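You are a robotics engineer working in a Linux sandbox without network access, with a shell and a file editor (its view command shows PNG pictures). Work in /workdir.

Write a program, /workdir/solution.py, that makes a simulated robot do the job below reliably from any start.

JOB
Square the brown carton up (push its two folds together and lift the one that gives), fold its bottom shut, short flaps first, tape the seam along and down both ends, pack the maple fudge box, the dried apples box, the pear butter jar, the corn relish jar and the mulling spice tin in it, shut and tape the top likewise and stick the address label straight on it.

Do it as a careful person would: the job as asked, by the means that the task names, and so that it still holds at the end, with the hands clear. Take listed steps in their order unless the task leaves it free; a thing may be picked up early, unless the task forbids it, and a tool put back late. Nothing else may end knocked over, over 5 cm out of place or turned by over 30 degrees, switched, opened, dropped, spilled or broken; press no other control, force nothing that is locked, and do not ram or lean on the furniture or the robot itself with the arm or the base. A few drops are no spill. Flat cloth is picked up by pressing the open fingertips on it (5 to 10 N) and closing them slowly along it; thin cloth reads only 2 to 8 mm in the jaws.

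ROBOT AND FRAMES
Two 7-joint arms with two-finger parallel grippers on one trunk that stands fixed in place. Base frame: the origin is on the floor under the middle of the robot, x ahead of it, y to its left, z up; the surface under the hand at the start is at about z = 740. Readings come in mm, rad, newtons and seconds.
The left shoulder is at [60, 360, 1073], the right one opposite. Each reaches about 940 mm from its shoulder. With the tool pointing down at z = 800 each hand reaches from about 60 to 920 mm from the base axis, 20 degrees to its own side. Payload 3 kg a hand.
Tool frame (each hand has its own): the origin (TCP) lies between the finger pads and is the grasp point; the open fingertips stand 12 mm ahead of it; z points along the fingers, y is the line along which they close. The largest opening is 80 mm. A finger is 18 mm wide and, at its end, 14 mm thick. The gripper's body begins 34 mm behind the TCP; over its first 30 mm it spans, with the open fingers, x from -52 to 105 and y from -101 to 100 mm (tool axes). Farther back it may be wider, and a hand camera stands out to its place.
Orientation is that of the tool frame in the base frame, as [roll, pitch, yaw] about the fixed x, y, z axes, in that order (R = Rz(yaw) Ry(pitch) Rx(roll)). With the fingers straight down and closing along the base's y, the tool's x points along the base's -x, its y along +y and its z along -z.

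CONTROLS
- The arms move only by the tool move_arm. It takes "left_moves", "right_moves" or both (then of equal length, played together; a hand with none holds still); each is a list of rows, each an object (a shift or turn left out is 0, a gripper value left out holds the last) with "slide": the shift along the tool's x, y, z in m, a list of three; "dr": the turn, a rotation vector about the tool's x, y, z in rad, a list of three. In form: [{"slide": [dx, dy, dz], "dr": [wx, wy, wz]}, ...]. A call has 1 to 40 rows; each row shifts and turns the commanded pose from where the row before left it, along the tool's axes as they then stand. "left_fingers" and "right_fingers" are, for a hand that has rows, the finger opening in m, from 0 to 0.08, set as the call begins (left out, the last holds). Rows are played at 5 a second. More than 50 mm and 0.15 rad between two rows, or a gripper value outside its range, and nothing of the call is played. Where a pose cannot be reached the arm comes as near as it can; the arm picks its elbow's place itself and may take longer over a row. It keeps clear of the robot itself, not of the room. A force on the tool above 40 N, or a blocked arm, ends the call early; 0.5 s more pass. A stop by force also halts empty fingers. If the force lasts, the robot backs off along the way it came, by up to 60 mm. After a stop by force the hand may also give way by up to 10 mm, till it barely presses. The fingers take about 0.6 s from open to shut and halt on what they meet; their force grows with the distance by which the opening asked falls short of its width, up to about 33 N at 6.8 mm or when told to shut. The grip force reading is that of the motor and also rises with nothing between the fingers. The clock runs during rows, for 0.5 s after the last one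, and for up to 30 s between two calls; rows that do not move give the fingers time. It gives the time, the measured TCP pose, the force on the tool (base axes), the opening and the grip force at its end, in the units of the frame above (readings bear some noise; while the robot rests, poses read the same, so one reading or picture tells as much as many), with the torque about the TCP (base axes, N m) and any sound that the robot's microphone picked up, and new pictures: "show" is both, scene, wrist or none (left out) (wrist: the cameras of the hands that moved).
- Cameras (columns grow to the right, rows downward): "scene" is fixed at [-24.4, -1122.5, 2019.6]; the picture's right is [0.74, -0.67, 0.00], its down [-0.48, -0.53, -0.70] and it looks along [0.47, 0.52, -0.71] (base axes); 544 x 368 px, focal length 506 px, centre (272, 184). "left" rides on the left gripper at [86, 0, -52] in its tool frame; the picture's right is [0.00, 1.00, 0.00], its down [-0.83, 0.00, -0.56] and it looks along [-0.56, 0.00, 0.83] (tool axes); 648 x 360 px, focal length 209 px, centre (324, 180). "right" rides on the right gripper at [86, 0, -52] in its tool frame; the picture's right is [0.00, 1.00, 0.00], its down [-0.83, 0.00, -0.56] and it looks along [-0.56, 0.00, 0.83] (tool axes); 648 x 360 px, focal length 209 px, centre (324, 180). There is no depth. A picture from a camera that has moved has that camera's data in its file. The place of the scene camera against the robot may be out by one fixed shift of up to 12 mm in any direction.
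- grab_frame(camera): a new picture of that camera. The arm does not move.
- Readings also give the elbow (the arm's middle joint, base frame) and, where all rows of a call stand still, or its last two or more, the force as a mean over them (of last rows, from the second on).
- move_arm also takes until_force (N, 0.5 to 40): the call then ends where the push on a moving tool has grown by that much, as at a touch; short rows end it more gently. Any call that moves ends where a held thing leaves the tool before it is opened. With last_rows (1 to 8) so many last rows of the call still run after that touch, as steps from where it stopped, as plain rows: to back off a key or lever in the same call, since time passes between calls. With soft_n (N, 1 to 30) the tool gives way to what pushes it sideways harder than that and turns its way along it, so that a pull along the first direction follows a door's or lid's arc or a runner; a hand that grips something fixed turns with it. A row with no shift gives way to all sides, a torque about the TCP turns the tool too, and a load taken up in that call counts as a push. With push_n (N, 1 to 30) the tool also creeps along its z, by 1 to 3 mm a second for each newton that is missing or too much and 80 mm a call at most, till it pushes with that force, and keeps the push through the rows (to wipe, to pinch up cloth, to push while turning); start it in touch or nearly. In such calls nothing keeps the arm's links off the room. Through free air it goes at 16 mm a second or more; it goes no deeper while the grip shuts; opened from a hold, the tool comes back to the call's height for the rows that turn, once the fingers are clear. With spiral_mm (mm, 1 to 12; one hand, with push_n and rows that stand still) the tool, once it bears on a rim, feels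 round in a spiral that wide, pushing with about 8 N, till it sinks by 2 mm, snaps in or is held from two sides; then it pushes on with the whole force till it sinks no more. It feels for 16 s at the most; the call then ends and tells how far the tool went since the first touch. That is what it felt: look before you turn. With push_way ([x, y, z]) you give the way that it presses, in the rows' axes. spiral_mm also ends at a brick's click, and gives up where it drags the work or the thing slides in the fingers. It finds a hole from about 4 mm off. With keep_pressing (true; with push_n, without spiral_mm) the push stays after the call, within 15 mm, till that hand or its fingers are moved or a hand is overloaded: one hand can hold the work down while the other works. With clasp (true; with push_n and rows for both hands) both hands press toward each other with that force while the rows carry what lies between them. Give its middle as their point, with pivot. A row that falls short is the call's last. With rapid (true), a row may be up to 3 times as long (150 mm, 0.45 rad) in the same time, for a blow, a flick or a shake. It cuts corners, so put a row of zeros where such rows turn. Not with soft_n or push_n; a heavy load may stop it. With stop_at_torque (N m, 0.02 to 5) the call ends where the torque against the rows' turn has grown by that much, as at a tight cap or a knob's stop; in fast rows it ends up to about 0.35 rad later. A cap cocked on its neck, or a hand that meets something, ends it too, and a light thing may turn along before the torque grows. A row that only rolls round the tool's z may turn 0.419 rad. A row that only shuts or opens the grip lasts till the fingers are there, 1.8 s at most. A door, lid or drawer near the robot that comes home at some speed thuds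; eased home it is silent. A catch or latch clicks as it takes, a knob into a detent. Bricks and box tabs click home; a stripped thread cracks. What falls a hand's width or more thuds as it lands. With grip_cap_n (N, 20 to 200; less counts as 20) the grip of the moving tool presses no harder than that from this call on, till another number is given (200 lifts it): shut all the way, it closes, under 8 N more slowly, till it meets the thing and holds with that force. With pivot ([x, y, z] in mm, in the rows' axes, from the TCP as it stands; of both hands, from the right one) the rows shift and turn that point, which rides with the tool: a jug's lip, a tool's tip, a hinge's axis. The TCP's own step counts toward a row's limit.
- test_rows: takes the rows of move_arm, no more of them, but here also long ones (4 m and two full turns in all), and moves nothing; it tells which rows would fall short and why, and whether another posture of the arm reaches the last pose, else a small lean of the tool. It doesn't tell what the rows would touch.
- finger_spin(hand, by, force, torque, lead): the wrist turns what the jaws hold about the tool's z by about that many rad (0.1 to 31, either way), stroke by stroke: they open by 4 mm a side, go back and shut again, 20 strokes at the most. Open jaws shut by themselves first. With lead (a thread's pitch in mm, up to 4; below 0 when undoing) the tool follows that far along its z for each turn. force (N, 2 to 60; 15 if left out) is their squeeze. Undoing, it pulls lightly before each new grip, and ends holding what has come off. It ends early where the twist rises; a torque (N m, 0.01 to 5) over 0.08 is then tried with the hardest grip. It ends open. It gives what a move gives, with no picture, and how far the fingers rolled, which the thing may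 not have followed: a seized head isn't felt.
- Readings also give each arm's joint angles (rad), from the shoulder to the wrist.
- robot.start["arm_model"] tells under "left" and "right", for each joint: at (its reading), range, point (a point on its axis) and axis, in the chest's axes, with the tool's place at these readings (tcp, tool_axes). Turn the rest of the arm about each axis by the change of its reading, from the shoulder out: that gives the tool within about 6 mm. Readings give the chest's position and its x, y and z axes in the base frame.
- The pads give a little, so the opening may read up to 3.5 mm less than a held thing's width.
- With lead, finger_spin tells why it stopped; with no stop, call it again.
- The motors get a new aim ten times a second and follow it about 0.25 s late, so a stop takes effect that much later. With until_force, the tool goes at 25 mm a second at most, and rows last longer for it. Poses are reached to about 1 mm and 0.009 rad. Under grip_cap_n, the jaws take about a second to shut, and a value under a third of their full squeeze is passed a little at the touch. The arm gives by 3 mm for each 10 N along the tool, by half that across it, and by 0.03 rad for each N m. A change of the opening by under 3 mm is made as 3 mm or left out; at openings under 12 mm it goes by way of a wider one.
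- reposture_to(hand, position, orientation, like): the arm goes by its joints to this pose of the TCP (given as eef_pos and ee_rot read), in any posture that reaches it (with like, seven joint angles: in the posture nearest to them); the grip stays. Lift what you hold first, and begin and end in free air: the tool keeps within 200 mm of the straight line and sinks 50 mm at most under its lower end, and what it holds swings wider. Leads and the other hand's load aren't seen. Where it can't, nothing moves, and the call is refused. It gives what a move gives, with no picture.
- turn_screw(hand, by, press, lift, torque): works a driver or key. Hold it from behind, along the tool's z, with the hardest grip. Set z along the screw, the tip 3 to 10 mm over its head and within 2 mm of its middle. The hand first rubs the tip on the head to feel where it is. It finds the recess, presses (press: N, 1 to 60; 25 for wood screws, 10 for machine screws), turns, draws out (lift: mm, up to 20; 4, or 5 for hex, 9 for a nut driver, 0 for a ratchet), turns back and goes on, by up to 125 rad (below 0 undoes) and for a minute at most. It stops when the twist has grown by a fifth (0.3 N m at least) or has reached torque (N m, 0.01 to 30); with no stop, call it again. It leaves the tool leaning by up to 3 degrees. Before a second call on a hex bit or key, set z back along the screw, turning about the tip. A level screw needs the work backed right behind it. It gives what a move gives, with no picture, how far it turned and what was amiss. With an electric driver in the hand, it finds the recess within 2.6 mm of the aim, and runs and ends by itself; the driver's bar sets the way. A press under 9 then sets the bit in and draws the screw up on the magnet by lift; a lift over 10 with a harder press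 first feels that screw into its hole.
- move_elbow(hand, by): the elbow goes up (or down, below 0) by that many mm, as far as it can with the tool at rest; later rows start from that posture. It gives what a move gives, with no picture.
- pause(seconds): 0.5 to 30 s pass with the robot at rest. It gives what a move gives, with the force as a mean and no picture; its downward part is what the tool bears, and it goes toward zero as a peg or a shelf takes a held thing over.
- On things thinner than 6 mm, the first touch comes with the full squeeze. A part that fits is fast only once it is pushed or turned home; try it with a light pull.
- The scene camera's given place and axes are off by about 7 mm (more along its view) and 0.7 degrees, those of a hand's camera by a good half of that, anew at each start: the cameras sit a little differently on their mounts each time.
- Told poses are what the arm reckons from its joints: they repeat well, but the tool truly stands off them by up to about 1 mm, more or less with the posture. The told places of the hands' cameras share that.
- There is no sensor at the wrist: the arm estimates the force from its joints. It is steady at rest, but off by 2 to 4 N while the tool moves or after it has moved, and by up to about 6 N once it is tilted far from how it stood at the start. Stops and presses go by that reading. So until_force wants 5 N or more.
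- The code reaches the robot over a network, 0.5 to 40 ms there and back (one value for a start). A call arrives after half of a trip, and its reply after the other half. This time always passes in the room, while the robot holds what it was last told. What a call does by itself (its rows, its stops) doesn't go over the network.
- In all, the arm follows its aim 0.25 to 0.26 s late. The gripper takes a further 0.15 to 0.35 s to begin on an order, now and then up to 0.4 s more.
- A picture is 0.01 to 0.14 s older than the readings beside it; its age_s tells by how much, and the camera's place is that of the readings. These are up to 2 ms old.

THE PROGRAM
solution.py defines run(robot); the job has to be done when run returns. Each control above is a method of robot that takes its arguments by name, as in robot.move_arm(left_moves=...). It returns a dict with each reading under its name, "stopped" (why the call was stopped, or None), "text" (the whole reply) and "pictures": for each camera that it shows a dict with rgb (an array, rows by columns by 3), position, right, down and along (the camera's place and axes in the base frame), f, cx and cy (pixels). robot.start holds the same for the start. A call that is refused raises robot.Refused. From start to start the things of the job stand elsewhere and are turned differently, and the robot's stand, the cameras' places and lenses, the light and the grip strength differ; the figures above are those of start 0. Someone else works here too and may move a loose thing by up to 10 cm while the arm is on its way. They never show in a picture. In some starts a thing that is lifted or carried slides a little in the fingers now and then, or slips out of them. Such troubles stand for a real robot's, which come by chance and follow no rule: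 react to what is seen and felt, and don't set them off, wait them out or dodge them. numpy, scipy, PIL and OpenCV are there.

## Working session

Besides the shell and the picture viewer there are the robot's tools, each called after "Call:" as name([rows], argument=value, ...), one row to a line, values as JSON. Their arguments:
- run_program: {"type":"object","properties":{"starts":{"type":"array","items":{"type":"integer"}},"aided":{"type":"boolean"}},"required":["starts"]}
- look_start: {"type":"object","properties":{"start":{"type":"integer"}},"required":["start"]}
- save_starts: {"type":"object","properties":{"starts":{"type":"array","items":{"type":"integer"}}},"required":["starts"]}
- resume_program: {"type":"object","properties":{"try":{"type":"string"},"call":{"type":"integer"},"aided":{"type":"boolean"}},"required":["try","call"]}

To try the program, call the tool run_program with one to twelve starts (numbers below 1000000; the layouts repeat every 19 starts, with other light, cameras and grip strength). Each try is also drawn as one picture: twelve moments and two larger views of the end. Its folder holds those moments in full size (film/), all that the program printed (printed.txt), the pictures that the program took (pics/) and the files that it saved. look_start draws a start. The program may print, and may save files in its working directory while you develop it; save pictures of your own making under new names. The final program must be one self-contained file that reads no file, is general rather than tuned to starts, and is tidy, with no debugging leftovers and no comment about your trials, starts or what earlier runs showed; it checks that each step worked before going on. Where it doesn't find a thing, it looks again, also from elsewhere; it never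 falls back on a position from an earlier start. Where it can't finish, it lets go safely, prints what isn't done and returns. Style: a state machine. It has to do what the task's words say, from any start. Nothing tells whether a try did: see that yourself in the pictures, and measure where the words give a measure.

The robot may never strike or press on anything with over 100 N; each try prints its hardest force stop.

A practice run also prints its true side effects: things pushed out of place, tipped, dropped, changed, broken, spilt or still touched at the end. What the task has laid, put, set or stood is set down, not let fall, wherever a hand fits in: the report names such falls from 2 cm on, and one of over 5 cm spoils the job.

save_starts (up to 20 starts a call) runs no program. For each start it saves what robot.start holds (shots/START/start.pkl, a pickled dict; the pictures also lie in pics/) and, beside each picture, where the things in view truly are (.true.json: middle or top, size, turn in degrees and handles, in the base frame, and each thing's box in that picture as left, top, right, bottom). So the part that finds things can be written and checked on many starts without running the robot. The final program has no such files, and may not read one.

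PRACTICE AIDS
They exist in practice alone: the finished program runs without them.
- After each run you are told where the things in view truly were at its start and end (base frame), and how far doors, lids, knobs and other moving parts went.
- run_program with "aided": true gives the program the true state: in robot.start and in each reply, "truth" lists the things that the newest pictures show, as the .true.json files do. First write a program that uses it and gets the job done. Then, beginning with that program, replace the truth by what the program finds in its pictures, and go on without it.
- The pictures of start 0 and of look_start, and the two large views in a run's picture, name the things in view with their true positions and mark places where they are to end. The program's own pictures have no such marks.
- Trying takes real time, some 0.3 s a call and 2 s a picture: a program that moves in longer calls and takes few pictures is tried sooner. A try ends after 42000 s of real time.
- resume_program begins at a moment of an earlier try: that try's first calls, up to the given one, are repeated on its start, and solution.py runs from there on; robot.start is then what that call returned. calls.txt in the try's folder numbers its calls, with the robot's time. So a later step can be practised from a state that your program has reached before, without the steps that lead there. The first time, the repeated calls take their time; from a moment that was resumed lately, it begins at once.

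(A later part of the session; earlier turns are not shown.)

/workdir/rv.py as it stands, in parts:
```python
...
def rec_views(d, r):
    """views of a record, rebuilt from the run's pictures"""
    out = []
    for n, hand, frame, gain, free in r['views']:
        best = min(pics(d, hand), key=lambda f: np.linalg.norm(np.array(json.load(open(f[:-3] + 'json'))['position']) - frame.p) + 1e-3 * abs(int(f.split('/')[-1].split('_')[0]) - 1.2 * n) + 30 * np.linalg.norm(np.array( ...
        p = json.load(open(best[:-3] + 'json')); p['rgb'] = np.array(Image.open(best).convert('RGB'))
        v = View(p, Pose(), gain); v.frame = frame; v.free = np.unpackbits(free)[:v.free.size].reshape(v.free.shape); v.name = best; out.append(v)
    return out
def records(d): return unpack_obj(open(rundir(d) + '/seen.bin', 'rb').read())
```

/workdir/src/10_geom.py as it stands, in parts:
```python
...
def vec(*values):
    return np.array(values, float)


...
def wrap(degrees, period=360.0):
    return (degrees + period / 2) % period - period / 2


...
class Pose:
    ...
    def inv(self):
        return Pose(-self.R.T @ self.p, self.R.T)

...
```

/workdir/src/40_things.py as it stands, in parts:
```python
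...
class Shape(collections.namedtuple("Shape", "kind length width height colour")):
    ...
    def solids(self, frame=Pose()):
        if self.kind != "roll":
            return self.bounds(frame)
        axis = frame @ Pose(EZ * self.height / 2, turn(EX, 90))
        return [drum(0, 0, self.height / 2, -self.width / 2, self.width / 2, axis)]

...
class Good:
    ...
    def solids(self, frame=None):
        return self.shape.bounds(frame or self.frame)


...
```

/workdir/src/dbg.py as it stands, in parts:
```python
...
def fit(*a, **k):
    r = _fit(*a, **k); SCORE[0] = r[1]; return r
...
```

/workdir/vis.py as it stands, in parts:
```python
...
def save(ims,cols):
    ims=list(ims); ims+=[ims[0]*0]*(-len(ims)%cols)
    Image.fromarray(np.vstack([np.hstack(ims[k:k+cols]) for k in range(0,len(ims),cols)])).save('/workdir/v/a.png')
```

```bash
cd /workdir && cat src/40_things.py; cat sub.py lg.sh rl.sh
```

```text
# ---------------------------------------------------------------- the things of the job

# A colour is its tones against the wood, from shade to glare, and how far they may stray.
YELLOW = [(-0.15, 0.07, -0.45), (0.15, 0.0, -0.38)], (0.22, 0.10, 0.13)
GREEN = [(-0.40, -0.68, -0.15), (0.0, -0.55, -0.15)], (0.35, 0.20, 0.20)
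GOLD = [(-0.5, 0.0, -0.38), (-0.05, -0.06, -0.30), (0.32, -0.13, -0.14)], (0.22, 0.09, 0.10)
SILVER = [(-0.2, -0.19, 0.30), (0.2, -0.20, 0.33), (0.55, -0.21, 0.38)], (0.22, 0.10, 0.12)
WHITE = [(0.35, -0.19, 0.35)], (0.28, 0.10, 0.13)
MAROON = [(-1.25, 0.52, 0.30), (-0.85, 0.38, 0.32), (-0.5, 0.19, 0.36)], (0.28, 0.17, 0.13)
RED = [(-0.45, 0.85, 0.27)], (0.40, 0.28, 0.20)
TIMBER = [(0.0, 0.0, 0.0)], (0.60, 0.10, 0.13)

HALF_LONG, HALF_WIDE, BOARD, FLAP = 105.0, 75.0, 3.5, 75.0
LONG_HINGE, SHORT_HINGE = 55.6, 52.0
STRAIGHT, SHUT = (0, 0, 0, 0), (90, 90, 90, 90)
RIGHT_SIDE, FAR_END, LEFT_SIDE, NEAR_END = range(4)

LABEL_LONG, LABEL_WIDE, LABEL_HIGH = 114.0, 76.0, 75.0
ROLLER, ROLLER_RADIUS = vec(238, -33, 29.5), 10.0
# The tool's pose in the gun's frame. The handle and the roll bear on the palm, which steadies the gun.
GUN_GRIP = Pose((45.3, 0, 12.3), down(0, 3))


def gun_solids(frame=Pose()):
    """The tape gun on its side, in a frame under its handle: handle, hub, roll, roller."""
    return [block((-58, -10, 14), (68, 10, 46), frame), drum(129.5, 28, 38, 8, 56.5, frame),
            drum(129.5, 28, 53, 8, 56, frame), drum(238, -33, 10, 3, 55, frame)]


def feeder_solids(frame=Pose()):
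    """The label and its feeder, in a frame under the label's free end."""
    half = LABEL_WIDE / 2
    return [block((0, -half, LABEL_HIGH - 0.3), (LABEL_LONG, half, LABEL_HIGH), frame),
            block((23, -59, 0), (141, 59, LABEL_HIGH - 1), frame)]


class Shape(collections.namedtuple("Shape", "kind length width height colour")):
    """A box, a standing drum or a lying drum (a roll), in a frame on the table under its middle."""

    def bounds(self, frame=Pose()):
        if self.kind == "drum":
            return [drum(0, 0, self.width / 2, 0, self.height, frame)]
        half = vec(self.length, self.width, 0) / 2
        return [block(-half, half + (0, 0, self.height), frame)]

    def solids(self, frame=Pose()):
        if self.kind != "roll":
            return self.bounds(frame)
        axis = frame @ Pose(EZ * self.height / 2, turn(EX, 90))
        return [drum(0, 0, self.height / 2, -self.width / 2, self.width / 2, axis)]

    def toppled(self):
        """The other ways in which the thing may come to lie."""
        _, length, width, height, colour = self
        if self.kind == "box":
            return [Shape("box", length, height, width, colour), Shape("box", width, height, length, colour)]
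        return [Shape("roll", width, height, width, None), self._replace(colour=None)]


class Good:
    """One of the things to be packed."""

    def __init__(self, name, *shape):
        self.name = name
        self.upright = self.shape = Shape(*shape)
        self.frame = None
        self.packed = self.fallen = False

    def solids(self, frame=None):
        return self.shape.bounds(frame or self.frame)


def the_goods():
    return [Good("maple fudge box", "box", 85, 48, 36, YELLOW),
            Good("dried apples box", "box", 75, 50, 44, GREEN),
            Good("mulling spice tin", "drum", 54, 54, 40, MAROON),
            Good("corn relish jar", "drum", 48, 48, 47, SILVER),
            Good("pear butter jar", "drum", 48, 48, 47, GOLD)]


def carton_solids(frame, skew, upper, lower):
    """Four walls, four upper and four lower flaps, round the z of a frame in their middle.

    Sides come in the order +y, -x, -y, +x; a flap is straight at 0 and shut at 90 degrees.
    """
    a, b = EX * HALF_LONG, heading(skew) * HALF_WIDE
    walls, flaps = [], {1: [], -1: []}
    for k, (middle, way) in enumerate(((b, -a), (-a, -b), (-b, a), (a, b))):
        half, hinge = np.linalg.norm(way), SHORT_HINGE if k % 2 else LONG_HINGE
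        side = frame @ level(*middle, yaw_of(way))
        walls.append(block((-half, -BOARD, -hinge), (half, 0, hinge), side))
        for up, angle in ((1, upper[k]), (-1, lower[k])):
            fold = side @ Pose((0, -BOARD / 2, up * hinge), turn(EX, -up * angle))
            flaps[up].append(block((3 - half, -BOARD / 2, 0), (half - 3, BOARD / 2, up * FLAP), fold))
    return walls + flaps[1] + flaps[-1]


def lying_solids(opened):
    """The carton on its front wall, in a frame under that wall's middle, x toward the far fold."""
    middle = vec(0, 0, BOARD) + HALF_WIDE * turn(EY, -opened)[:, 0]
    return carton_solids(Pose(middle, np.column_stack([-EX, -EZ, -EY])), opened, STRAIGHT, STRAIGHT)


class Carton:
    """The standing carton; its frame is on the table under it, x along the seam toward the robot."""

    def __init__(self, frame, skew):
        self.frame, self.skew = frame, skew
        self.upper, self.lower = list(STRAIGHT), STRAIGHT
        self.taped = False

    @property
    def middle(self):
        return LONG_HINGE + (FLAP if self.lower == STRAIGHT else BOARD / 2)

    @property
    def top(self):
        """The height of the shut long flaps over the table."""
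        return self.middle + LONG_HINGE + BOARD / 2

    @property
    def upper_end(self):
        return "top" if self.lower == SHUT else "bottom"

    def solids(self, frame=Pose()):
        return carton_solids(frame @ Pose(EZ * self.middle), self.skew, self.upper, self.lower)

    def over(self, x, y, height=0.0):
        """A point given from the middle of the shut top."""
        return self.frame.at(x, y, self.top + height)

    def inward(self, side):
        """The yaw that points from a side to the middle."""
        return self.frame.yaw - 90 + 90 * side

    def on_flap(self, side, angle, radius, along=0.0, face=1):
        """A point on the outer (1) or inner (-1) face of an upper flap, were it at this angle."""
        s, c = sin_cos(angle)
        reach, hinge = (HALF_LONG, SHORT_HINGE) if side % 2 else (HALF_WIDE, LONG_HINGE)
        out = reach + BOARD / 2 - radius * s + face * BOARD / 2 * c
        up = self.middle + hinge + radius * c + face * BOARD / 2 * s
        return self.frame.at(along, 0, up) - heading(self.inward(side)) * out

    def flap_support(self, views, side, angle, spread):
        """How well an upper flap's edges would show at this angle."""
        trial = copy.copy(self)
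        trial.upper = self.upper[:side] + [angle] + self.upper[side + 1:]
        others = trial.solids()
        flap = others.pop(4 + side)
        score, length = edge_score([flap], self.frame, views, 8.0, others, spread)
        return score * length / (length + 150)

    def measure(self, views, reach, flaps, skews):
        """Fits the place, the skew and the flaps {side: (low, high)}; gives the fit's score."""
        self.frame, _ = fit(self.solids(), self.frame, views, reach, 6 + reach / 5, 10.0)
        for spread, step in ((1, 3.0), (0, 1.0)):
            for side, (low, high) in flaps.items():
                if not spread:
                    low, high = self.upper[side] - 3, self.upper[side] + 3
                self.upper[side] = max(np.arange(low, high + 0.1, step),
                                       key=lambda angle: self.flap_support(views, side, angle, spread))
            found = []
            for self.skew in self.skew + step * np.array(skews):
                found.append((*fit(self.solids(), self.frame, views, 0, 2, 10.0, keep=1), self.skew))
            self.frame, score, self.skew = max(found, key=lambda result: result[1])
        return score

    def tape_shown(self, views):
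        """The shares of the seam and of the two ends below it that differ from the board beside them."""
        seam, depths = self.frame.R[:, 0], range(-12, -40, -3)
        runs = [(EZ, [(x, 0) for x in range(-95, 96, 10)])]
        runs += [(seam * end, [((HALF_LONG + BOARD) * end, depth) for depth in depths]) for end in (-1, 1)]
        shares = []
        for normal, line in runs:
            grid = np.array([[self.over(x, y, height) for x, height in line] for y in (-45, -10, 10, 45)])
            taped = np.zeros(len(line), bool)
            for view in views:
                if unit(view.frame.p - grid.mean((0, 1))) @ normal > 0.15:
                    contrast = np.tensordot(vec(-1, 1, 1, -1) / 2, view.read(view.tones(), grid), 1)
                    differs = np.linalg.norm(contrast * (0.25, 1, 0.5), axis=1) > 0.05
                    taped |= differs & view.read(view.free, grid).all(0)
            shares.append(taped.mean())
        return shares

    def find_label(self, views):
        """The frame under the middle of a label on the top, in the carton's own, or None."""
        half = vec(LABEL_LONG, LABEL_WIDE, 0) / 2
        sheet = [block(EZ * (self.top - 0.3) - half, EZ * self.top + half)]
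        x, y, _ = self.frame.p
        _, frame = find_shape(views, sheet, sheet, WHITE, (x - 70, x + 70, y - 70, y + 70),
                              self.frame.yaw + np.arange(-30, 31, 3.0))
        return frame and self.frame.inv() @ frame


# ---------------------------------------------------------------- finding them

def likeness(tones, colour):
    """How much tones look like a colour; the colour None stands for anything but wood."""
    if colour is None:
        return 1 - likeness(tones, TIMBER) ** 0.5
    samples, stray = map(np.float32, colour)
    return np.exp(-0.5 * np.min([(((tones - sample) / stray) ** 2).sum(-1) for sample in samples], 0))


def colour_map(views, colour, grid):
    """How much the points of a grid look like a colour, and in how many views they show."""
    sight = np.array([view.read(view.free, grid) > 0 for view in views])
    like = np.array([view.read(likeness(view.tones(), colour), grid) for view in views])
    return (like * sight).sum(0) / np.maximum(sight.sum(0), 1), sight.sum(0)


def colour_places(views, faces, colour, area, yaws, taken=(), keep=3):
    """Where in an area (x0, x1, y0, y1) the tops of these solids match a colour: (match, frame)."""
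    cell = 2.0
    reach = max(np.linalg.norm(face.corners[:, :2], axis=1).max() for face in faces) + 12
    rim = math.ceil(reach / cell)
    xs, ys = (np.arange(low - rim * cell, high + rim * cell, cell) for low, high in (area[:2], area[2:]))
    top = max(face.corners[:, 2].max() for face in faces)
    grid = table_grid(xs, ys, TABLE + top)
    like = colour_map(views, colour, grid)[0].astype(np.float32)
    for solid in taken:
        like[solid.distance(grid * (1, 1, 0) + (0, 0, solid.corners[:, 2].mean())) < 2] = 0
    local = table_grid(*[np.arange(-rim, rim + 1) * cell] * 2, 0)
    scores = []
    for yaw in yaws:
        spots = local @ turn(EZ, yaw)
        outside = np.min([(spots @ face.normals[:-2].T - face.offsets[:-2]).max(-1) for face in faces], 0)
        inner, band = outside < -1, (outside > 3) & (outside < 10)
        scores.append(cv2.filter2D(like, -1, inner / inner.sum() - 0.8 * band / band.sum()))
    best, which = np.max(scores, 0)[rim:-rim, rim:-rim], np.argmax(scores, 0)[rim:-rim, rim:-rim]
    peaks = np.argwhere((best == ndimage.maximum_filter(best, 15)) & (best > 0.15))
    peaks = sorted(peaks, key=lambda p: -best[p[0], p[1]])[:keep]
    return [(best[i, j], level(xs[i + rim], ys[j + rim], TABLE, yaws[which[i, j]])) for i, j in peaks]


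def find_shape(views, solids, faces, colour, area, yaws, taken=()):
    """A thing known by its shape and the colour of some top faces: (sureness, frame or None)."""
    found = [(0.9, None)]
    for match, frame in colour_places(views, faces, colour, area, yaws, taken):
        swing = yaws[1] - yaws[0] if len(yaws) > 1 else 0
        frame, score = fit(solids, frame, views, 3 if colour else 12, swing if colour else 45 * bool(swing), keep=1)
        if score > 0.38:
            found.append((match + score, frame))
    return max(found, key=lambda pair: pair[0])


def find_good(views, shape, area, taken=()):
    yaws = [0] if shape.kind == "drum" else np.arange(-90, 90, 7.5)
    return find_shape(views, shape.solids(), shape.bounds(), shape.colour, area, yaws, taken)


def find_gun(views, area):
    return find_shape(views, gun_solids(), gun_solids()[:2], RED, area, np.arange(-180, 180, 5.0))[1]


def find_label(views, area):
    """The frame under the label's free end, x along the label, or None."""
    middle = Pose((LABEL_LONG / 2, 0, 0))
    sheet = [block((-LABEL_LONG / 2, -LABEL_WIDE / 2, 0), (LABEL_LONG / 2, LABEL_WIDE / 2, LABEL_HIGH))]
    found = [fit(feeder_solids(), frame @ level(0, 0, 0, half_turn) @ middle.inv(), views, 15, 8)
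             for _, frame in colour_places(views, sheet, WHITE, area, np.arange(-90, 90, 6.0), keep=2)
             for half_turn in (0, 180)]
    frame, score = max(found, key=lambda pair: pair[1], default=(None, 0))
    return fit(feeder_solids()[:1], frame, views, 3, 2, keep=1)[0] if score > 0.5 else None


def find_flat_carton(views, area):
    """Looks for the two dark slots of the flat carton, then for its edges."""
    xs, ys = np.arange(area[0] - 140, area[1] + 140, 2.0), np.arange(area[2] - 140, area[3] + 140, 2.0)
    grid = table_grid(xs, ys, TABLE + 3 * BOARD)
    wood, sight = colour_map(views, TIMBER, grid)
    dark = np.max([view.read(-view.tones()[..., 0] * view.free, grid) for view in views], 0)
    lines = np.clip(cv2.morphologyEx(dark, cv2.MORPH_TOPHAT, np.ones((9, 9), np.uint8)), 0, 0.8)
    local = table_grid(*[np.arange(-70, 71) * 2.0] * 2, 0)
    places = []
    for yaw in np.arange(-180, 0, 2.0):
        x, y, _ = np.abs(np.moveaxis(local @ turn(EZ, yaw), 2, 0))
        slots, board = (x < 3) & (y > 58) & (y < 128), (x < 100) & (y < 120) & (x > 12)
        score = cv2.filter2D(lines, -1, slots / slots.sum() - board / board.sum())
        score *= cv2.filter2D(wood.astype(np.float32), -1, board / board.sum())
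        i, j = np.unravel_index(score[70:-70, 70:-70].argmax(), (len(xs) - 140, len(ys) - 140))
        places.append((score[i + 70, j + 70], level(xs[i + 70], ys[j + 70], TABLE, yaw)))
    slot = Pose((HALF_LONG - 2 * HALF_WIDE, 0, 0))
    found = [fit(lying_solids(2), frame @ level(0, 0, 0, half_turn) @ slot, views, 9, 2, 10, keep=2)
             for _, frame in sorted(places, key=lambda pair: -pair[0])[:2] for half_turn in (0, 180)]
    frame, score = max(found, key=lambda pair: pair[1])
    return frame if score > 0.3 else None


def find_lying_carton(views, frame, angles, reach):
    """The carton lying near a frame, opened by one of these angles: (frame, angle, score)."""
    found = [(*fit(lying_solids(angle), frame, views, reach, 3 + reach / 9, 10.0, keep=3), angle) for angle in angles]
    frame, _, angle = max(found, key=lambda result: result[1])
    found = [(*fit(lying_solids(angle + more), frame, views, 3, 1, 10.0, keep=1), angle + more)
             for more in (-2, -1, 0, 1, 2)]
    frame, score, angle = max(found, key=lambda result: result[1])
    return frame, angle, score


def find_table_edges(views):
    """The x of the table's front edge and the y of its left edge."""
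    xs, ys = np.arange(400, 960, 2.0), np.arange(-700, 700, 2.0)
    grid = table_grid(xs, ys, TABLE)
    bare = np.zeros(grid.shape[:2])
    for view in views:
        _, red, blue = np.moveaxis(view.read(view.tones(), grid), 2, 0)
        bare += np.where((red < -0.13) & (blue > 0.22), 1, -0.5) * (view.read(view.free, grid) > 0)
    off = np.sign(bare)
    front = np.cumsum(off[:, (ys > -500) & (ys < 250)].sum(1))
    left = np.cumsum(off[xs > xs[front.argmax()]].sum(0)[::-1])
    return xs[front.argmax()] + 1, ys[::-1][left.argmax()] - 1
def sub(f,a,b):
    f='/workdir/src/'+[x for x in __import__('os').listdir('/workdir/src') if x.startswith(f)][0]
    s=open(f).read(); assert s.count(a)==1,(f,a,s.count(a)); open(f,'w').write(s.replace(a,b))
def between(f,a,b,new):
    f='/workdir/src/'+[x for x in __import__('os').listdir('/workdir/src') if x.startswith(f)][0]
    s=open(f).read(); assert s.count(a)==1,(f,a,s.count(a)); i=s.index(a); j=s.index(b,i) if b else len(s); open(f,'w').write(s[:i]+new+s[j:])
#!/bin/bash
# lg.sh run from-pattern to-pattern [width]
awk "!f&&/$2/{f=1;print;next} f{print} f&&/$3/{exit}" /workdir/runs/$1*/log.txt | sed 's/ t=[0-9]*//; s/  */ /g; s/\[ /[/g; s/ \]/]/g; s/heard: //; s/(the readings.*//; s/; the commanded.*//' | awk '/^ > roll/{sub(/ > roll/,">");printf "%s",$0;next} {printf "\n%s",$0}' | cut -c1-${4:-150}; echo
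#!/bin/bash
# rl.sh run : the roller's log in short
python3 - "$1" <<'P'
import sys,glob,re
w0=None;out='';pre=''
for l in open(sorted(glob.glob('/workdir/runs/%s*/log.txt'%sys.argv[1]))[0]):
    if l.startswith('== start_tape'): out+='\nTAPE'; w0=None
    m=re.search(r'^  #\d+ t=\d+ R.* w([\d.]+) (.*)',l)
    if m:
        w=float(m.group(1)); h=re.search(r'heard: ([a-z, ]*)',l); pre=('{%s}'%h.group(1).strip() if h else '')
    if l.startswith(' > roll'):
        v=[float(x) for x in re.findall(r'-?[\d.]+',l)]
        out+=' [%g %g %g]%.1f,%.1f%s%s'%(round(v[0]),round(v[1]),round(v[2]),v[3],v[4],' w%.1f'%w if w0 is None or abs(w-w0)>0.15 else '',pre)
        if w0 is None or abs(w-w0)>0.15: w0=w
    if 'tape_shown' in l: out+='\n'+l.strip()
print(out)
P
```

```bash
cd /workdir && ./lg.sh 100_start43 "== fetch_gun" "== start_tape" 230 | head -60; cat runs/100_start43/printed.txt | head -30
```

```text
== fetch_gun #140 [42 29 1 106 -26 17 39] [-2 -8 -11 129 -2 58 -12]
 #141 R[744 -587 930] e[0.2 -1. -0.3] F[1.4 -1.3 0.] w50.1 
 >#142 see_gun [783.3 -650.6] 33.2 true - sc0.80 0.6s
 #143 R[800 -639 835] e[-0.1 0.6 0.4] F[-0.4 -1.1 0.6] w50.1 
 >#144 see_gun [782.9 -651.8] 33.1 true [1.3 0.1 29.] yaw+1 tilt0 sc0.75 0.6s
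 #145 R[800 -641 777] e[-0.2 -0.4 -0.3] F[-0.1 0.3 0.7] w50.1 
 #146 R[800 -641 769] e[0.6 -0.4 0.5] F[0.6 -0.3 1.4] w32.0 
 #147 R[800 -641 768] e[0.3 0.1 -0.1] F[-0.9 0.5 1.6] w22.0 g35 
 #148 R[791 -633 769] e[0.9 0.2 -0.1] F[0.4 0.7 -0.8] w22.0 
 #149 R[790 -633 770] e[0.5 0.2 0.3] F[0.3 -0.9 0.4] w50.1 
 #150 R[791 -633 835] e[1.2 -0. -0.4] F[2.1 0.8 0.5] w50.1 
 (44 s)
== fetch_gun #150 [42 29 1 106 -26 17 39] [-20 61 0 57 0 61 -51]
 #151 R[745 -585 930] e[1.3 0.4 0.2] F[-0.1 0.6 0.3] w50.1 
 >#152 see_gun [774.2 -643.] 31.3 true - sc0.79 0.6s
 #153 R[813 -619 834] e[-0.1 0.1 -1.1] F[0.6 -0.5 -1.] w50.1 
 >#154 see_gun [773. -644.3] 31.2 true [2.4 0.1 29.] yaw+1 tilt0 sc0.78 0.6s
 #155 R[805 -624 762] e[-0.3 0.5 1.3] F[-0.3 0.9 2.] w50.1 
 #156 R[817 -619 753] e[0.7 -1. 1.7] F[-0.8 0.1 4.3] w32.0 
 #157 R[818 -618 753] e[1.1 0.1 2.] F[-1.4 -0.1 2.5] w22.0 g35 stopped in row 1 (right hand): the force on the tool passed its limit at 40 N 
 (34 s)
== recover #157 [42 28 1 106 -26 17 38] [-20 78 2 39 0 61 -50]
 #158 R[814 -620 1021] e[-2.2 -1.6 -86.7] F[0.7 -0.9 0.1] w22.0 right hand out of reach, approached as far as the arm can: row 15 (row 15: the arm is stretched; short by 10.0 mm and 0.0 rad)
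 #159 repose R[540 -480 1060] e[-274.1 140.4 38.5] F[1.1 -0.6 1.8] w22.0 
 (15 s)
== fetch_gun #159 [42 28 1 106 -26 17 38] [-7 -8 -6 129 -1 58 -13]
 #160 R[743 -586 928] e[-0.2 -0. -2.] F[0.5 -0.1 0.5] w50.1 
 >#161 see_gun [778. -642.6] 31.0 true - sc0.80 0.7s
 #162 R[817 -619 836] e[0.1 0.1 1.] F[-0.4 0.4 -0.4] w50.1 
 >#163 see_gun [777.6 -643.9] 30.9 true [1.7 0. 29.] yaw+0 tilt0 sc0.79 0.6s
 #164 R[809 -625 760] e[-0.5 -0.1 0.2] F[0.1 0.7 2.] w50.1 
 #165 R[822 -618 753] e[0.6 0.3 2.1] F[-1.6 0.3 2.9] w32.0 
 #166 R[822 -617 753] e[0.5 0.9 1.7] F[3.1 0. 3.6] w22.0 g35 
 #167 R[820 -618 773] e[-0.7 -0.6 0.] F[1. 0.1 -2.3] w22.0 
 (34 s)
== hang_gun #167 [42 28 1 106 -26 17 38] [-19 75 1 40 0 61 -50]
 #168 R[644 -568 787] e[-0.2 -0.2 -0.1] F[-0.1 1.8 -3.9] w22.0 
 #169 R[627 -351 1098] e[0.4 0.9 -0.9] F[-2.4 1.6 -3.] w22.0 
 #170 R[661 -294 1099] e[0.2 0.4 0.2] F[-2.2 -0.8 -3.2] w22.0 
 #171 R[653 -308 1163] e[0.3 1.1 -0.3] F[-1.5 1.1 -1.6] w22.0 
 (45 s)
== start_tape #171 [42 28 1 106 -26 17 38] [-22 0 11 127 99 72 52]

fetch gun: a move was cut short: stopped in row 1 (right hand): the force on the tool passed its limit at 40 N (the readings are from after the stop); the commanded pose is now the measured one
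start tape: the tape does not come off the roll
start tape: the tape does not come off the roll
start tape: the tape does not come off the roll
start tape: the tape does not come off the roll
start tape: the roller is caught
recover: a move was cut short: out of reach
recover: a move was cut short: out of reach
recover: a move was cut short: out of reach
recover: a move was cut short: out of reach
recover: a move was cut short: out of reach
recover: a move was cut short: out of reach
Not done: tape the bottom; pack the goods; fold the top shut; tape the top; stick the label on
ended #653 t=1178
```

```bash
cd /workdir && cat rv.py; ls runs | tail -32 | tr '\n' ' '; ./lg.sh 100_start43 "== long_flaps #343" "== fetch_gun" 230; grep -n "def fit" -A42 src/30_vision.py
```

```text
# helpers to replay pictures of a run offline
import glob, json, sys
from PIL import Image
for f in sorted(glob.glob('/workdir/src/[0-9]*.py')) + ['/workdir/src/dbg.py']: exec(compile(open(f).read(), f, 'exec'))
exec(open('/workdir/vis.py').read().split("def draw(")[1].join(["def draw(", ""]))
CAM = Pose((86, 0, -52), axes((-0.56, 0, 0.83), (0, 1, 0)))
def rundir(r): return sorted(glob.glob('/workdir/runs/%s*' % r))[0]
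def ck(r, which='*'): return unpack_obj(open(sorted(glob.glob(rundir(r) + '/ck_%s*.bin' % which), key=lambda f: int(f.split('ck_')[1].split('_')[0]))[-1], 'rb').read())
def pics(r, cam='*'): return sorted(glob.glob(rundir(r) + '/pics/*_%s.png' % cam), key=lambda f: (int(f.split('/')[-1].split('_')[0]), f))
def load(f, job=None, opening=80):
    p = json.load(open(f[:-3] + 'json')); p['rgb'] = np.array(Image.open(f).convert('RGB')); hand = f.split('_')[-1][:-4]
    raw = View(p); tool = raw.frame @ CAM.inv()
    v = View(p, job.eyes.mount[hand], job.eyes.gain[hand]) if job else raw
    v.cover(hand_solids(opening, tool)[:8]); v.tool = tool; v.name = f.split('/')[-1][:-4]
    return v
def rec_views(d, r):
    """views of a record, rebuilt from the run's pictures"""
    out = []
    for n, hand, frame, gain, free in r['views']:
        best = min(pics(d, hand), key=lambda f: np.linalg.norm(np.array(json.load(open(f[:-3] + 'json'))['position']) - frame.p) + 1e-3 * abs(int(f.split('/')[-1].split('_')[0]) - 1.2 * n) + 30 * np.linalg.norm(np.array(json.load(open(f[:-3] + 'json'))['along']) - frame.R[:, 2]))
        p = json.load(open(best[:-3] + 'json')); p['rgb'] = np.array(Image.open(best).convert('RGB'))
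        v = View(p, Pose(), gain); v.frame = frame; v.free = np.unpackbits(free)[:v.free.size].reshape(v.free.shape); v.name = best; out.append(v)
    return out
def records(d): return unpack_obj(open(rundir(d) + '/seen.bin', 'rb').read())
087_start44 087_start46 088_start42 089_start42 090_start42 091_start42 091_start44 091_start48 091_start51 092_start38 092_start39 092_start40 092_start44 092_start48 092_start51 093_start40 094_start40 095_start40 096_start38 096_start43 096_start46 096_start9 097_start43 098_start43 099_start43 100_start38 100_start43 100_start46 100_start9 101_start43 102_start43 103_start43 
== long_flaps #343 [19 11 18 106 -4 62 -27] [-11 14 16 101 -4 63 -108]
 #344 L[636 -125 1050] e[-0.6 -0.8 -0.3] F[0.1 -0.2 0.5] w80.0 R[549 -376 1038] e[-0.2 0.1 1.] F[-1.6 -0.9 2.3] w69.9 
 >#346 see_carton [618.4 -161.7] 155.5 sk89 [51 -11 52 34] true [2.6 77.3 131.] yaw-0 tilt90 fb51 kb52 kt1 kw92 lb88 lw87 rb88 rw87 sc0.47 2.0s
 #347 R[596 -278 1003] e[0.1 0.4 -0.6] F[-2.4 -0.9 1.1] w69.9 
 #348 R[625 -215 936] e[0.3 0.3 2.1] F[-1.6 -0.8 8.1] w69.9 
 #349 L[636 -123 1060] e[0.2 0.1 -0.2] F[1.5 -0.6 -0.8] w80.0 
 #350 L[590 -82 1002] e[0.3 -0.7 -0.1] F[2.2 -0.8 -1.3] w80.0 
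 #351 L[560 -145 944] e[-0.9 -1.4 3.1] F[1.4 -2.9 4.8] w79.7 
 #352 R[594 -282 942] e[-0.2 0.2 -0.1] F[-1.5 0.9 1.3] w69.9 
 #353 L[560 -144 939] e[-0.6 -0.8 4.5] F[-1.5 -2.1 6.6] w79.8 
 #354 R[688 -324 1058] e[0.8 1.2 -0.] F[0.5 0. 0.4] w80.0 
 >#356 see_carton [637.6 -117.1] 155.5 sk89 [63 90 67 90] true [0.7 77.1 131.] yaw-1 tilt90 fb63 ft-1 kb63 kw92 lb90 lw87 rb89 sc0.55 2.2s
 #357 R[539 -481 1060] e[-1. -0.7 0.3] F[0.7 0.4 1.7] w80.0 
 #358 repose R[540 -480 1060] e[0.9 0.2 -0.2] F[0.4 1.1 1.4] w80.0 
 (69 s)
== fetch_gun #358 [43 28 0 108 -30 19 46] [-9 -8 -4 129 0 58 -13]

305:def fit(solids, frame, views, reach, swing, spacing=6.0, keep=4):
306-    """Searches reach mm and swing degrees round a frame; gives the best frame and its score."""
307-    radius = max(np.linalg.norm(solid.corners[:, :2], axis=1).max() for solid in solids)
308-    per_mm = math.degrees(1 / radius)
309-
310-    def turns(span, step):
311-        return np.arange(-math.ceil(span / step), math.ceil(span / step) + 1) * step
312-
313-    step = 3.0 if reach < 50 else 5.0
314-    results = []
315-    for place in best_places(solids, frame, views, math.ceil(reach / step) * step, step,
316-                             turns(swing, 1.5 * step * per_mm), 2, 2 * spacing, keep):
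317-        for fine, spread in ((1.25, 1), (0.4, 0)):
318-            span = min(swing, 4 * fine * per_mm)
319-            place, = best_places(solids, place, views, 4 * fine, fine,
320-                                 turns(span, 1.34 * fine * per_mm), spread, spacing)
321-        results.append((place, edge_score(solids, place, views, spacing)[0]))
322-    return max(results, key=lambda result: result[1])
```

```bash
cd /workdir && cat > /tmp/t1.py <<'E'
from rv import *
for d in ['091_start44','091_start48','091_start51','092_start44','100_start38','100_start46','100_start9','100_start43']:
    for r in records(d):
        if r['kind']!='hanging': continue
        v=rec_views(d,r); c=r['carton']; t=r['truth'].get('brown carton')
        if not t: print(d,'no truth'); continue
        T=vec(*t['centre'])
        def err(f):
            e=f.inv()@T; return "%s yaw%+.1f"%(e[:2]-(0,77.3), wrap(t['yaw']-f.yaw,180))
        before=c.frame
        t0=time.time()
        f,sc=fit(c.solids(),c.frame,v,15,6,10.0)
        print(d,r['views'][0][0],'before',err(before),'after',err(f),'sc%.2f'%sc,'%.1fs'%(time.time()-t0), v[0].name.split('/')[-1])
E
PYTHONPATH=. python3 /tmp/t1.py
```

```text
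Traceback (most recent call last):
  File "/tmp/t1.py", line 1, in <module>
    from rv import *
  File "/workdir/rv.py", line 4, in <module>
    for f in sorted(glob.glob('/workdir/src/[0-9]*.py')) + ['/workdir/src/dbg.py']: exec(compile(open(f).read(), f, 'exec'))
                                                                                    ~~~~^^^^^^^^^^^^^^^^^^^^^^^^^^^^^^^^^^^^
  File "/workdir/src/10_geom.py", line 9, in <module>
    import cv2
ModuleNotFoundError: No module named 'cv2'
```

```bash
cd /workdir && python3 /tmp/t1.py
```

```text
091_start51 235 before [ 1.2 -2.3] yaw+0.5 after [7.7 6.7] yaw+2.0 sc0.38 0.7s 277_left.png
092_start44 306 before [ 2.  -2.4] yaw+0.5 after [-7.9 -5.2] yaw+7.1 sc0.38 0.6s 354_left.png
092_start44 517 before [-3.6 -0.7] yaw+0.1 after [-2.2 -1.8] yaw+0.1 sc0.51 0.6s 575_left.png
100_start38 165 before [-0.3 -0.2] yaw+0.3 after [7.4 1.6] yaw+1.1 sc0.49 0.6s 182_left.png
100_start38 409 before [-2.2  0.2] yaw-0.3 after [-1.5 -0.5] yaw-0.5 sc0.59 0.5s 444_left.png
100_start46 165 before [-0.4  0.1] yaw+0.6 after [ 1.8 -3.3] yaw+1.6 sc0.42 0.5s 200_left.png
100_start46 406 before [-3.   0.3] yaw-0.2 after [-0.7  0.4] yaw-0.5 sc0.58 0.6s 457_left.png
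100_start9 143 before [ 3.2 -1.9] yaw+0.4 after [ 2.  -3.9] yaw+0.6 sc0.39 0.6s 156_left.png
100_start9 366 before [-2.9 -0.2] yaw+0.7 after [-2.1 -1.5] yaw-0.5 sc0.54 0.6s 397_left.png
100_start43 173 before [ 2.7 -0.3] yaw+1.1 after [-9.3 -6. ] yaw+8.0 sc0.46 0.6s 210_left.png
100_start43 252 before [ 2.5 -3.9] yaw+3.1 after [-14.9  -6.2] yaw+9.9 sc0.43 0.6s 294_left.png
100_start43 372 before [-2.2 -5.9] yaw+2.5 after [-7.   0.1] yaw-0.9 sc0.50 0.6s 515_left.png
100_start43 464 before [ 9.  -6.3] yaw+3.5 after [ 7.3 -1. ] yaw-1.4 sc0.45 0.5s 515_left.png
100_start43 599 before [ 0.8 -1.3] yaw-0.1 after [-4.5 -1.1] yaw+2.0 sc0.51 0.5s 636_left.png
```

```bash
cd /workdir && cat vis.py | head -40; cat > /tmp/t2.py <<'E'
from rv import *
ims=[]
for d,k in [('100_start38',0),('100_start43',1),('100_start38',1),('100_start46',0)]:
    r=[r for r in records(d) if r['kind']=='hanging'][k]
    v=rec_views(d,r)[0]
    ims.append(np.array(Image.open(v.name).convert('RGB')))
Image.fromarray(np.vstack([np.hstack(ims[:2]),np.hstack(ims[2:])])).save('/tmp/a.png')
E
python3 /tmp/t2.py
```

```text
import glob,pickle,time,sys
from PIL import Image
for f in sorted(glob.glob('/workdir/src/[1-4]*.py')): exec(compile(open(f).read(),f,'exec'))
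np.set_printoptions(precision=1,suppress=True,linewidth=200)
def mk(p,m=Pose(),g=1):
    v=View(p,m,g); v.cover(hand_solids(p['width'],Pose(*p['tool']))[:6]); return v
def survey(f):
    d=pickle.load(open(f,'rb')); out=[]
    mounts=find_mounts([(p['hand'],mk(p),Pose(*p['tool']),p['width']) for p in d['views']])
    for h in HANDS:
        P=[v for v in d['views'] if v['hand']==h]; V=[mk(p) for p in P]
        grid=table_grid(np.arange(600,900,6.),np.arange(-500,250,6.),TABLE)
        cols=[np.median(v.read(v.rgb,grid)[v.read(v.free,grid)>0],0) for v in V]
        out+=[mk(p,mounts[h],WOOD/np.median(cols,0)) for p in P]
    return out,d,mounts
def draw(v,solids,frame,im=None,col=(0,255,255),s=1):
    if im is None: im=cv2.resize(np.clip(v.rgb*(0.6+0.4*v.free[...,None]),0,255).astype(np.uint8),None,fx=s,fy=s,interpolation=cv2.INTER_CUBIC)
    p,_=outline(solids,frame,v,5)
    for u in (v.pixels(frame@p)+.5)*s-.5:
        x,y=np.round(u).astype(int)
        if 0<=x<im.shape[1] and 0<=y<im.shape[0]: im[y,x]=col
    return im
def save(ims,cols):
    ims=list(ims); ims+=[ims[0]*0]*(-len(ims)%cols)
    Image.fromarray(np.vstack([np.hstack(ims[k:k+cols]) for k in range(0,len(ims),cols)])).save('/workdir/v/a.png')
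```

View /tmp/a.png

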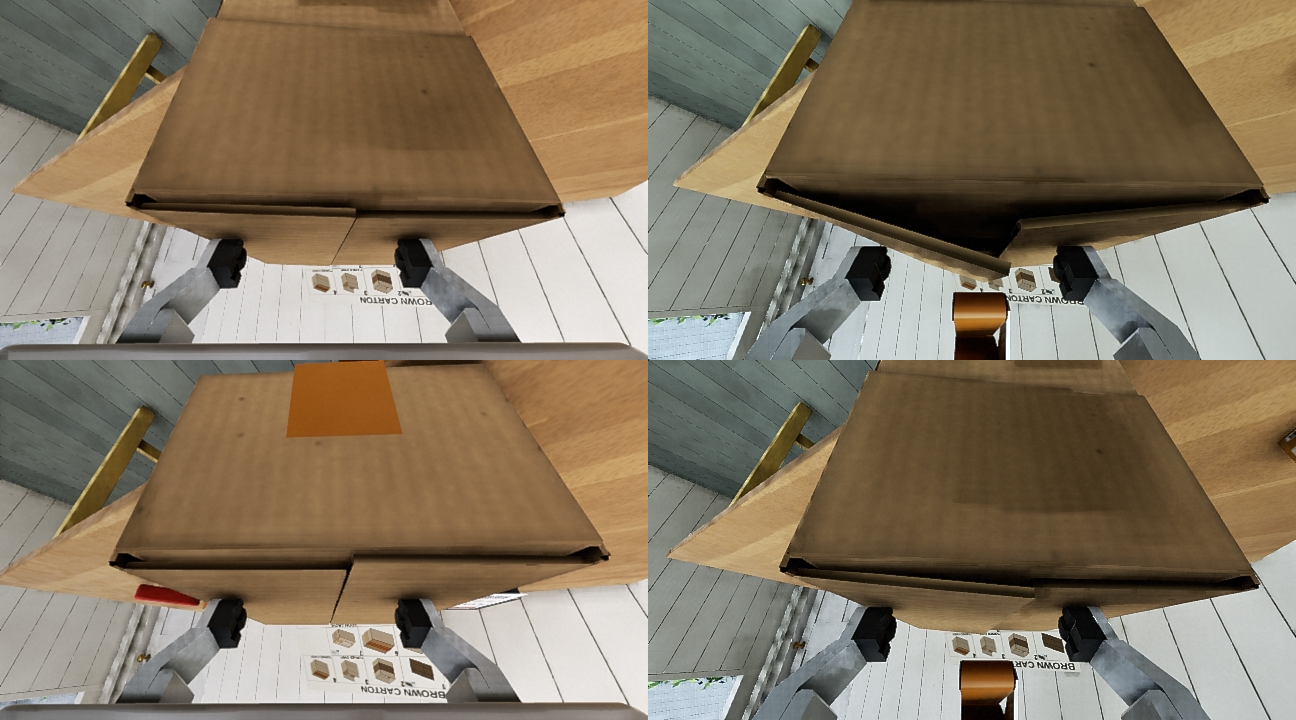

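```bash
cd /workdir && for r in 091_start4 091_start51 092_start44 092_start48 092_start51 096_start38 096_start46 096_start9 100_start38 100_start46 100_start9; do for d in runs/$r*; do echo $d $(awk '/^== start_tape/{if(n!="")printf "%s ",n; n=0} /> roll \[-120.5 +-52/{n++} END{print n}' $d/log.txt) $(grep -E "^ >#[0-9]+ hanging" $d/log.txt | sed 's/.*hanging (array(//; s/), .*in fit/ fit/; s/ [0-9.]*s$//' | tr -s ' ' | tr '\n' ';'); done; done; ./lg.sh 100_start38 "== long_flaps" "== fetch_gun" 200 | tail -9;  ./lg.sh 100_start43 "== long_flaps" "== fetch_gun" 200 | tail -9
```

```text
runs/091_start42 0 0 [ 1.2, -3. ] fit [97. 17.6 28.7];[ 0.2, -3. ] fit [96.8 17.4 29.7];
runs/091_start44
runs/091_start48
runs/091_start51 0 [1.5, 0. ] fit [93. 17.4 29.1];
runs/092_start44 0 0 [ 1., -2.] fit [95. 17. 29.4];[ 0.5, -3. ] fit [96.3 17.4 29.7];
runs/092_start48 0 0 [ 1., -2.] fit [96.7 17.6 28.2];[ 0.8, -3. ] fit [97.6 17.1 29. ];
runs/092_start51 0 0 0 0 0 0 0 [ 1.2, -1. ] fit [94.5 16.7 29. ];[ 0.5, -1. ] fit [94.2 17.6 28.5];[0.2, 0. ] fit [93.8 17.6 27.9];[ 0.8, -1. ] fit [95.1 17.5 29.2];[0.8, 0. ] fit [94.6 17.2 28.4];[1.8, 1. ] fit [94.8 17.4 28.6];[ 1., -1.] fit [93.6 17.7 28.3];
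runs/096_start38
runs/096_start46
runs/096_start9
runs/100_start38 1 1 [ 0., -2.] fit [96. 16.5 27.9];[ 0., -2.] fit [96.5 17.4 27.8];
runs/100_start46 1 1 [ 1.2, -1. ] fit [94.5 17.8 29.7];[ 0.8, -1. ] fit [94.6 17.5 30.1];
runs/100_start9 1 1 [-0.2, -3. ] fit [96.9 17. 27.9];[-0.8, -3. ] fit [96.3 17.2 28.1];
 #145 R[593 -292 943] e[-0.6 0.2 1.1] F[-0.8 -1.7 1.] w70.1 
 #146 L[567 -152 944] e[-0.5 -0.8 9.5] F[-3.3 2.6 18.4] w79.4 
 #147 R[684 -338 1060] e[-0. 0.9 1.5] F[-1. -0.2 -1.] w79.9 
 >#149 see_carton [629.3 -172.] 151.7 sk90 [87 90 91 90] true [-0.3 77.1 131.] yaw-1 tilt90 fb88 ft0 kb90 kw92 lb89 lw87 rb89 rw87 sc0.45 2.1s
 #150 R[539 -481 1060] e[-0.7 -0.9 0.1] F[0.7 -0.5 -1.4] w79.9 
 #151 repose R[540 -480 1060] e[0.4 1.1 0.4] F[0.1 -0.5 -1.1] w79.9 
 (89 s)
== fetch_gun #151 [44 28 0 106 -25 18 39] [-4 -8 -9 129 -1 58 -12]

 #134 R[594 -289 943] e[0.6 1. 0.5] F[-1.5 1.6 1.9] w69.9 
 #135 L[569 -151 943] e[-0.7 -2. 9.] F[-2.7 1.8 13.5] w79.3 
 #136 R[683 -339 1059] e[1. 0.4 0.7] F[0.6 -0.1 1.7] w80.0 
 >#138 see_carton [636.1 -175.5] 148.9 sk89 [85 90 90 90] true [2.7 77. 131.] yaw+1 tilt90 fb87 ft0 kb90 kw92 lb89 lw87 rb89 sc0.54 2.0s
 #139 R[539 -480 1059] e[-0.6 0.5 -0.9] F[0.9 0.2 -0.5] w80.0 
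 #140 repose R[540 -479 1060] e[0.1 0.2 1.1] F[1.1 0. 1.] w80.0 
 (91 s)
== fetch_gun #140 [42 29 1 106 -26 17 39] [-2 -8 -11 129 -2 58 -12]
```

```bash
cd /workdir && for d in runs/08[4-9]* runs/09* runs/10*; do awk '/^== /{s=$2} s=="long_flaps"&&/see_carton/{l=$0} /^== fetch_gun/&&l!=""{print l; l=""}' $d/log.txt; done | sed 's/.*sk[0-9]* //; s/true.*tilt90//; s/\(ft\|kt\|kw\|lw\|rw\|lt\|rt\)[-0-9]*//g' | tr -s ' ' | cut -c1-48 | sort | uniq | tr '\n' ';'; sed -n 1,60p src/50_plan.py
```

```text
[61 90 63 90] fb64 kb64 lb92 rb89 sc0.57 2.4s;[61 90 66 90] true [ 1.6 77.3 130. ] yaw+1 ti fb;[63 90 62 90] fb63 kb63 lb91 rb89 sc0.57 2.2s;[63 90 63 90] fb63 kb63 lb91 rb89 sc0.53 2.2s;[63 90 64 90] true [ 2. 77.1 129. ] yaw+0 ti fb6;[63 90 67 90] fb63 kb62 lb91 rb89 sc0.54 2.1s;[63 90 67 90] fb63 kb63 lb90 rb89 sc0.55 2.2s;[84 90 87 90] fb85 kb90 lb89 rb89 sc0.48 2.0s;[84 90 87 90] fb86 kb90 lb89 rb89 sc0.49 2.5s;[84 90 89 90] fb86 kb90 lb89 rb89 sc0.55 2.2s;[84 90 89 90] fb87 kb90 lb89 rb89 sc0.51 3.0s;[85 90 90 90] fb87 kb90 lb89 rb89 sc0.46 2.1s;[85 90 90 90] fb87 kb90 lb89 rb89 sc0.54 2.0s;[85 90 91 90] fb87 kb90 lb89 rb89 sc0.49 2.4s;[85 90 91 90] fb88 kb90 lb89 rb89 sc0.49 2.4s;[86 90 88 90] fb88 kb90 lb89 rb89 sc0.48 2.2s;[86 90 88 90] fb88 kb90 lb89 rb89 sc0.50 2.5s;[86 90 90 90] fb89 kb89 lb89 rb89 sc0.52 2.3s;[86 90 90 90] fb89 kb89 lb89 rb89 sc0.53 2.2s;[86 90 90 90] fb90 kb90 lb89 rb89 sc0.55 2.2s;[87 90 89 90] fb89 kb90 lb89 rb89 sc0.55 2.5s;[87 90 90 90] fb87 kb90 lb89 rb89 sc0.48 2.6s;[87 90 90 90] fb88 kb89 lb89 rb89 sc0.52 2.2s;[87 90 90 90] fb89 kb89 lb89 rb89 sc0.53 2.4s;[87 90 91 90] fb88 kb90 lb89 rb89 sc0.45 2.1s;[87 90 91 90] fb88 kb90 lb89 rb89 sc0.49 2.6s;[88 90 90 90] fb89 kb89 sc0.59 2.0s;[88 90 90 90] fb90 kb90 lb89 sc0.60 2.5s;[88 90 90 90] fb90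 kb90 sc0.57 2.2s;[88 90 90 90] fb90 kb90 sc0.58 2.3s;[89 90 90 90] fb90 kb90 sc0.56 2.1s;[90 90 90 90] fb90 kb90 lb89 rb89 sc0.53 2.1s;[90 90 90 90] fb90 kb90 lb89 rb89 sc0.54 2.3s;[90 90 90 90] fb90 kb90 lb89 sc0.52 1.9s;[90 90 90 90] fb90 kb90 sc0.57 2.0s;[90 90 90 90] fb90 rb89 sc0.57 2.2s;[90 90 92 90] fb90 kb90 lb89 rb89 sc0.60 2.4s;

# ---------------------------------------------------------------- planning

# The carton's yaw when it is stood up, when it is taped and when it is packed.
FIRST_YAW, TAPE_YAW, PACK_YAW = 118.0, 152.0, 163.0
OVERHANG = 34.0
PACK_DEPTH = 10.0
SPARE_OPENING = 15.0


def flat_solids(frame):
    return [block((-106, -131, 0), (256, 131, 14), frame)]


def flat_room(frame):
    """The room that the lying carton and the fingers at its folds take."""
    return [block((-108, -132, 0), (258, 132, 160), frame), block((-135, -50, 0), (290, 50, 60), frame),
            block((-190, -105, 50), (-108, 105, 160), frame), block((-245, -18, 15), (-108, 18, 160), frame)]


def standing_room(frame):
    return [drum(0, 0, 136, 0, 270, frame)]


def pack_room(frame):
    """The room that the standing carton, its open flaps and the clasping hands take."""
    return standing_room(frame) + [
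        block((-104, -156, 45), (104, 156, 135), frame), block((-103, -195, 76), (103, 195, 200), frame),
        block((-18, -225, 0), (18, 225, 80), frame)]


def tape_room(frame):
    """The room that the standing carton and the gun at its far end take."""
    return standing_room(frame) + [block((-320, -32, 15), (-100, 32, 200), frame)]


def open_carton(frame):
    """The carton as it stands while it is packed."""
    carton = Carton(frame, 90)
    carton.upper, carton.lower = [-78, 0, -78, 0], SHUT
    return carton.solids(frame)


def choose_site(room, feeder, xs, ys, yaw):
    """The site nearest to the first x and y whose room is clear of the feeder."""
    sites = [level(x, y, TABLE, yaw) for x in xs for y in ys]
    return min(sites, key=lambda site: abs(site.p[0] - xs[0]) + abs(site.p[1] - ys[0])
               - 8 * clearance(room(site), feeder, 12.0))


def drag_path(start, goal, obstacles):
    """Frames that take the flat carton to its site, as clear of other things as can be."""
    def path_by(shares):
        shift = (goal.p - start.p) * (*shares[:2], 0)
        return [start, level(*(start.p + shift), start.yaw + shares[2] * wrap(goal.yaw - start.yaw)), goal]

    def cost(path):
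        frames = [a.toward(b, t) for a, b in zip(path, path[1:]) for t in (0.1, 0.3, 0.5, 0.7, 1)]
        gaps = [clearance(flat_solids(frame), obstacles, 25.0) for frame in frames]
```

```bash
cd /workdir && git status >/dev/null 2>&1; cp -r src /tmp/src_before_fix3 && grep -n "check_flaps\|press_flaps" src/*.py; sed -n '/^class Chain/,$p' src/10_geom.py
```

```text
class Chain:
    """Kinematics of one arm, from the model that the robot gives."""

    def __init__(self, model, chest):
        self.rest = np.array(model["at"])
        self.low, self.high = np.array(model["range"]).T
        self.points = chest @ np.array(model["point"])
        self.axes = np.array([unit(chest.R @ a) for a in model["axis"]])
        tool = Rotation.from_matrix(np.array(model["tool_axes"]).T).as_matrix()
        self.tool = chest @ Pose(model["tcp"], tool)

    def forward(self, q):
        """Tool pose, joint points and joint axes at these angles."""
        turns = Rotation.from_rotvec(self.axes * (q - self.rest)[:, None]).as_matrix()
        R, p = np.eye(3), np.zeros(3)
        points, joint_axes = np.empty((7, 3)), np.empty((7, 3))
        for i in range(7):
            points[i], joint_axes[i] = R @ self.points[i] + p, R @ self.axes[i]
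            R = R @ turns[i]
            p = points[i] - R @ self.points[i]
        return Pose(p, R) @ self.tool, points, joint_axes

    def solve(self, goal, q, margin=0.06, rounds=40):
        """Joint angles near q that reach the goal, or None."""
        q = np.array(q, float)
        low, high = self.low + margin, self.high - margin
        high[3], low[3] = self.high[3] - margin, 0.55
        for _ in range(rounds):
            tool, points, joint_axes = self.forward(q)
            twist = Rotation.from_matrix(goal.R @ tool.R.T).as_rotvec()
            error = np.r_[(goal.p - tool.p) / 300, twist]
            if np.abs(error).max() < 2e-3:
                return q
            J = np.vstack([np.cross(joint_axes, tool.p - points).T / 300, joint_axes.T])
            for _ in range(2):
                step = J.T @ np.linalg.solve(J @ J.T + 2e-3 * np.eye(6), error)
                J = J * ~(((q <= low) & (step < 0)) | ((q >= high) & (step > 0)))
            q = np.clip(q + step * min(1, 0.4 / max(np.abs(step).max(), 1e-9)), low, high)
        return None
```

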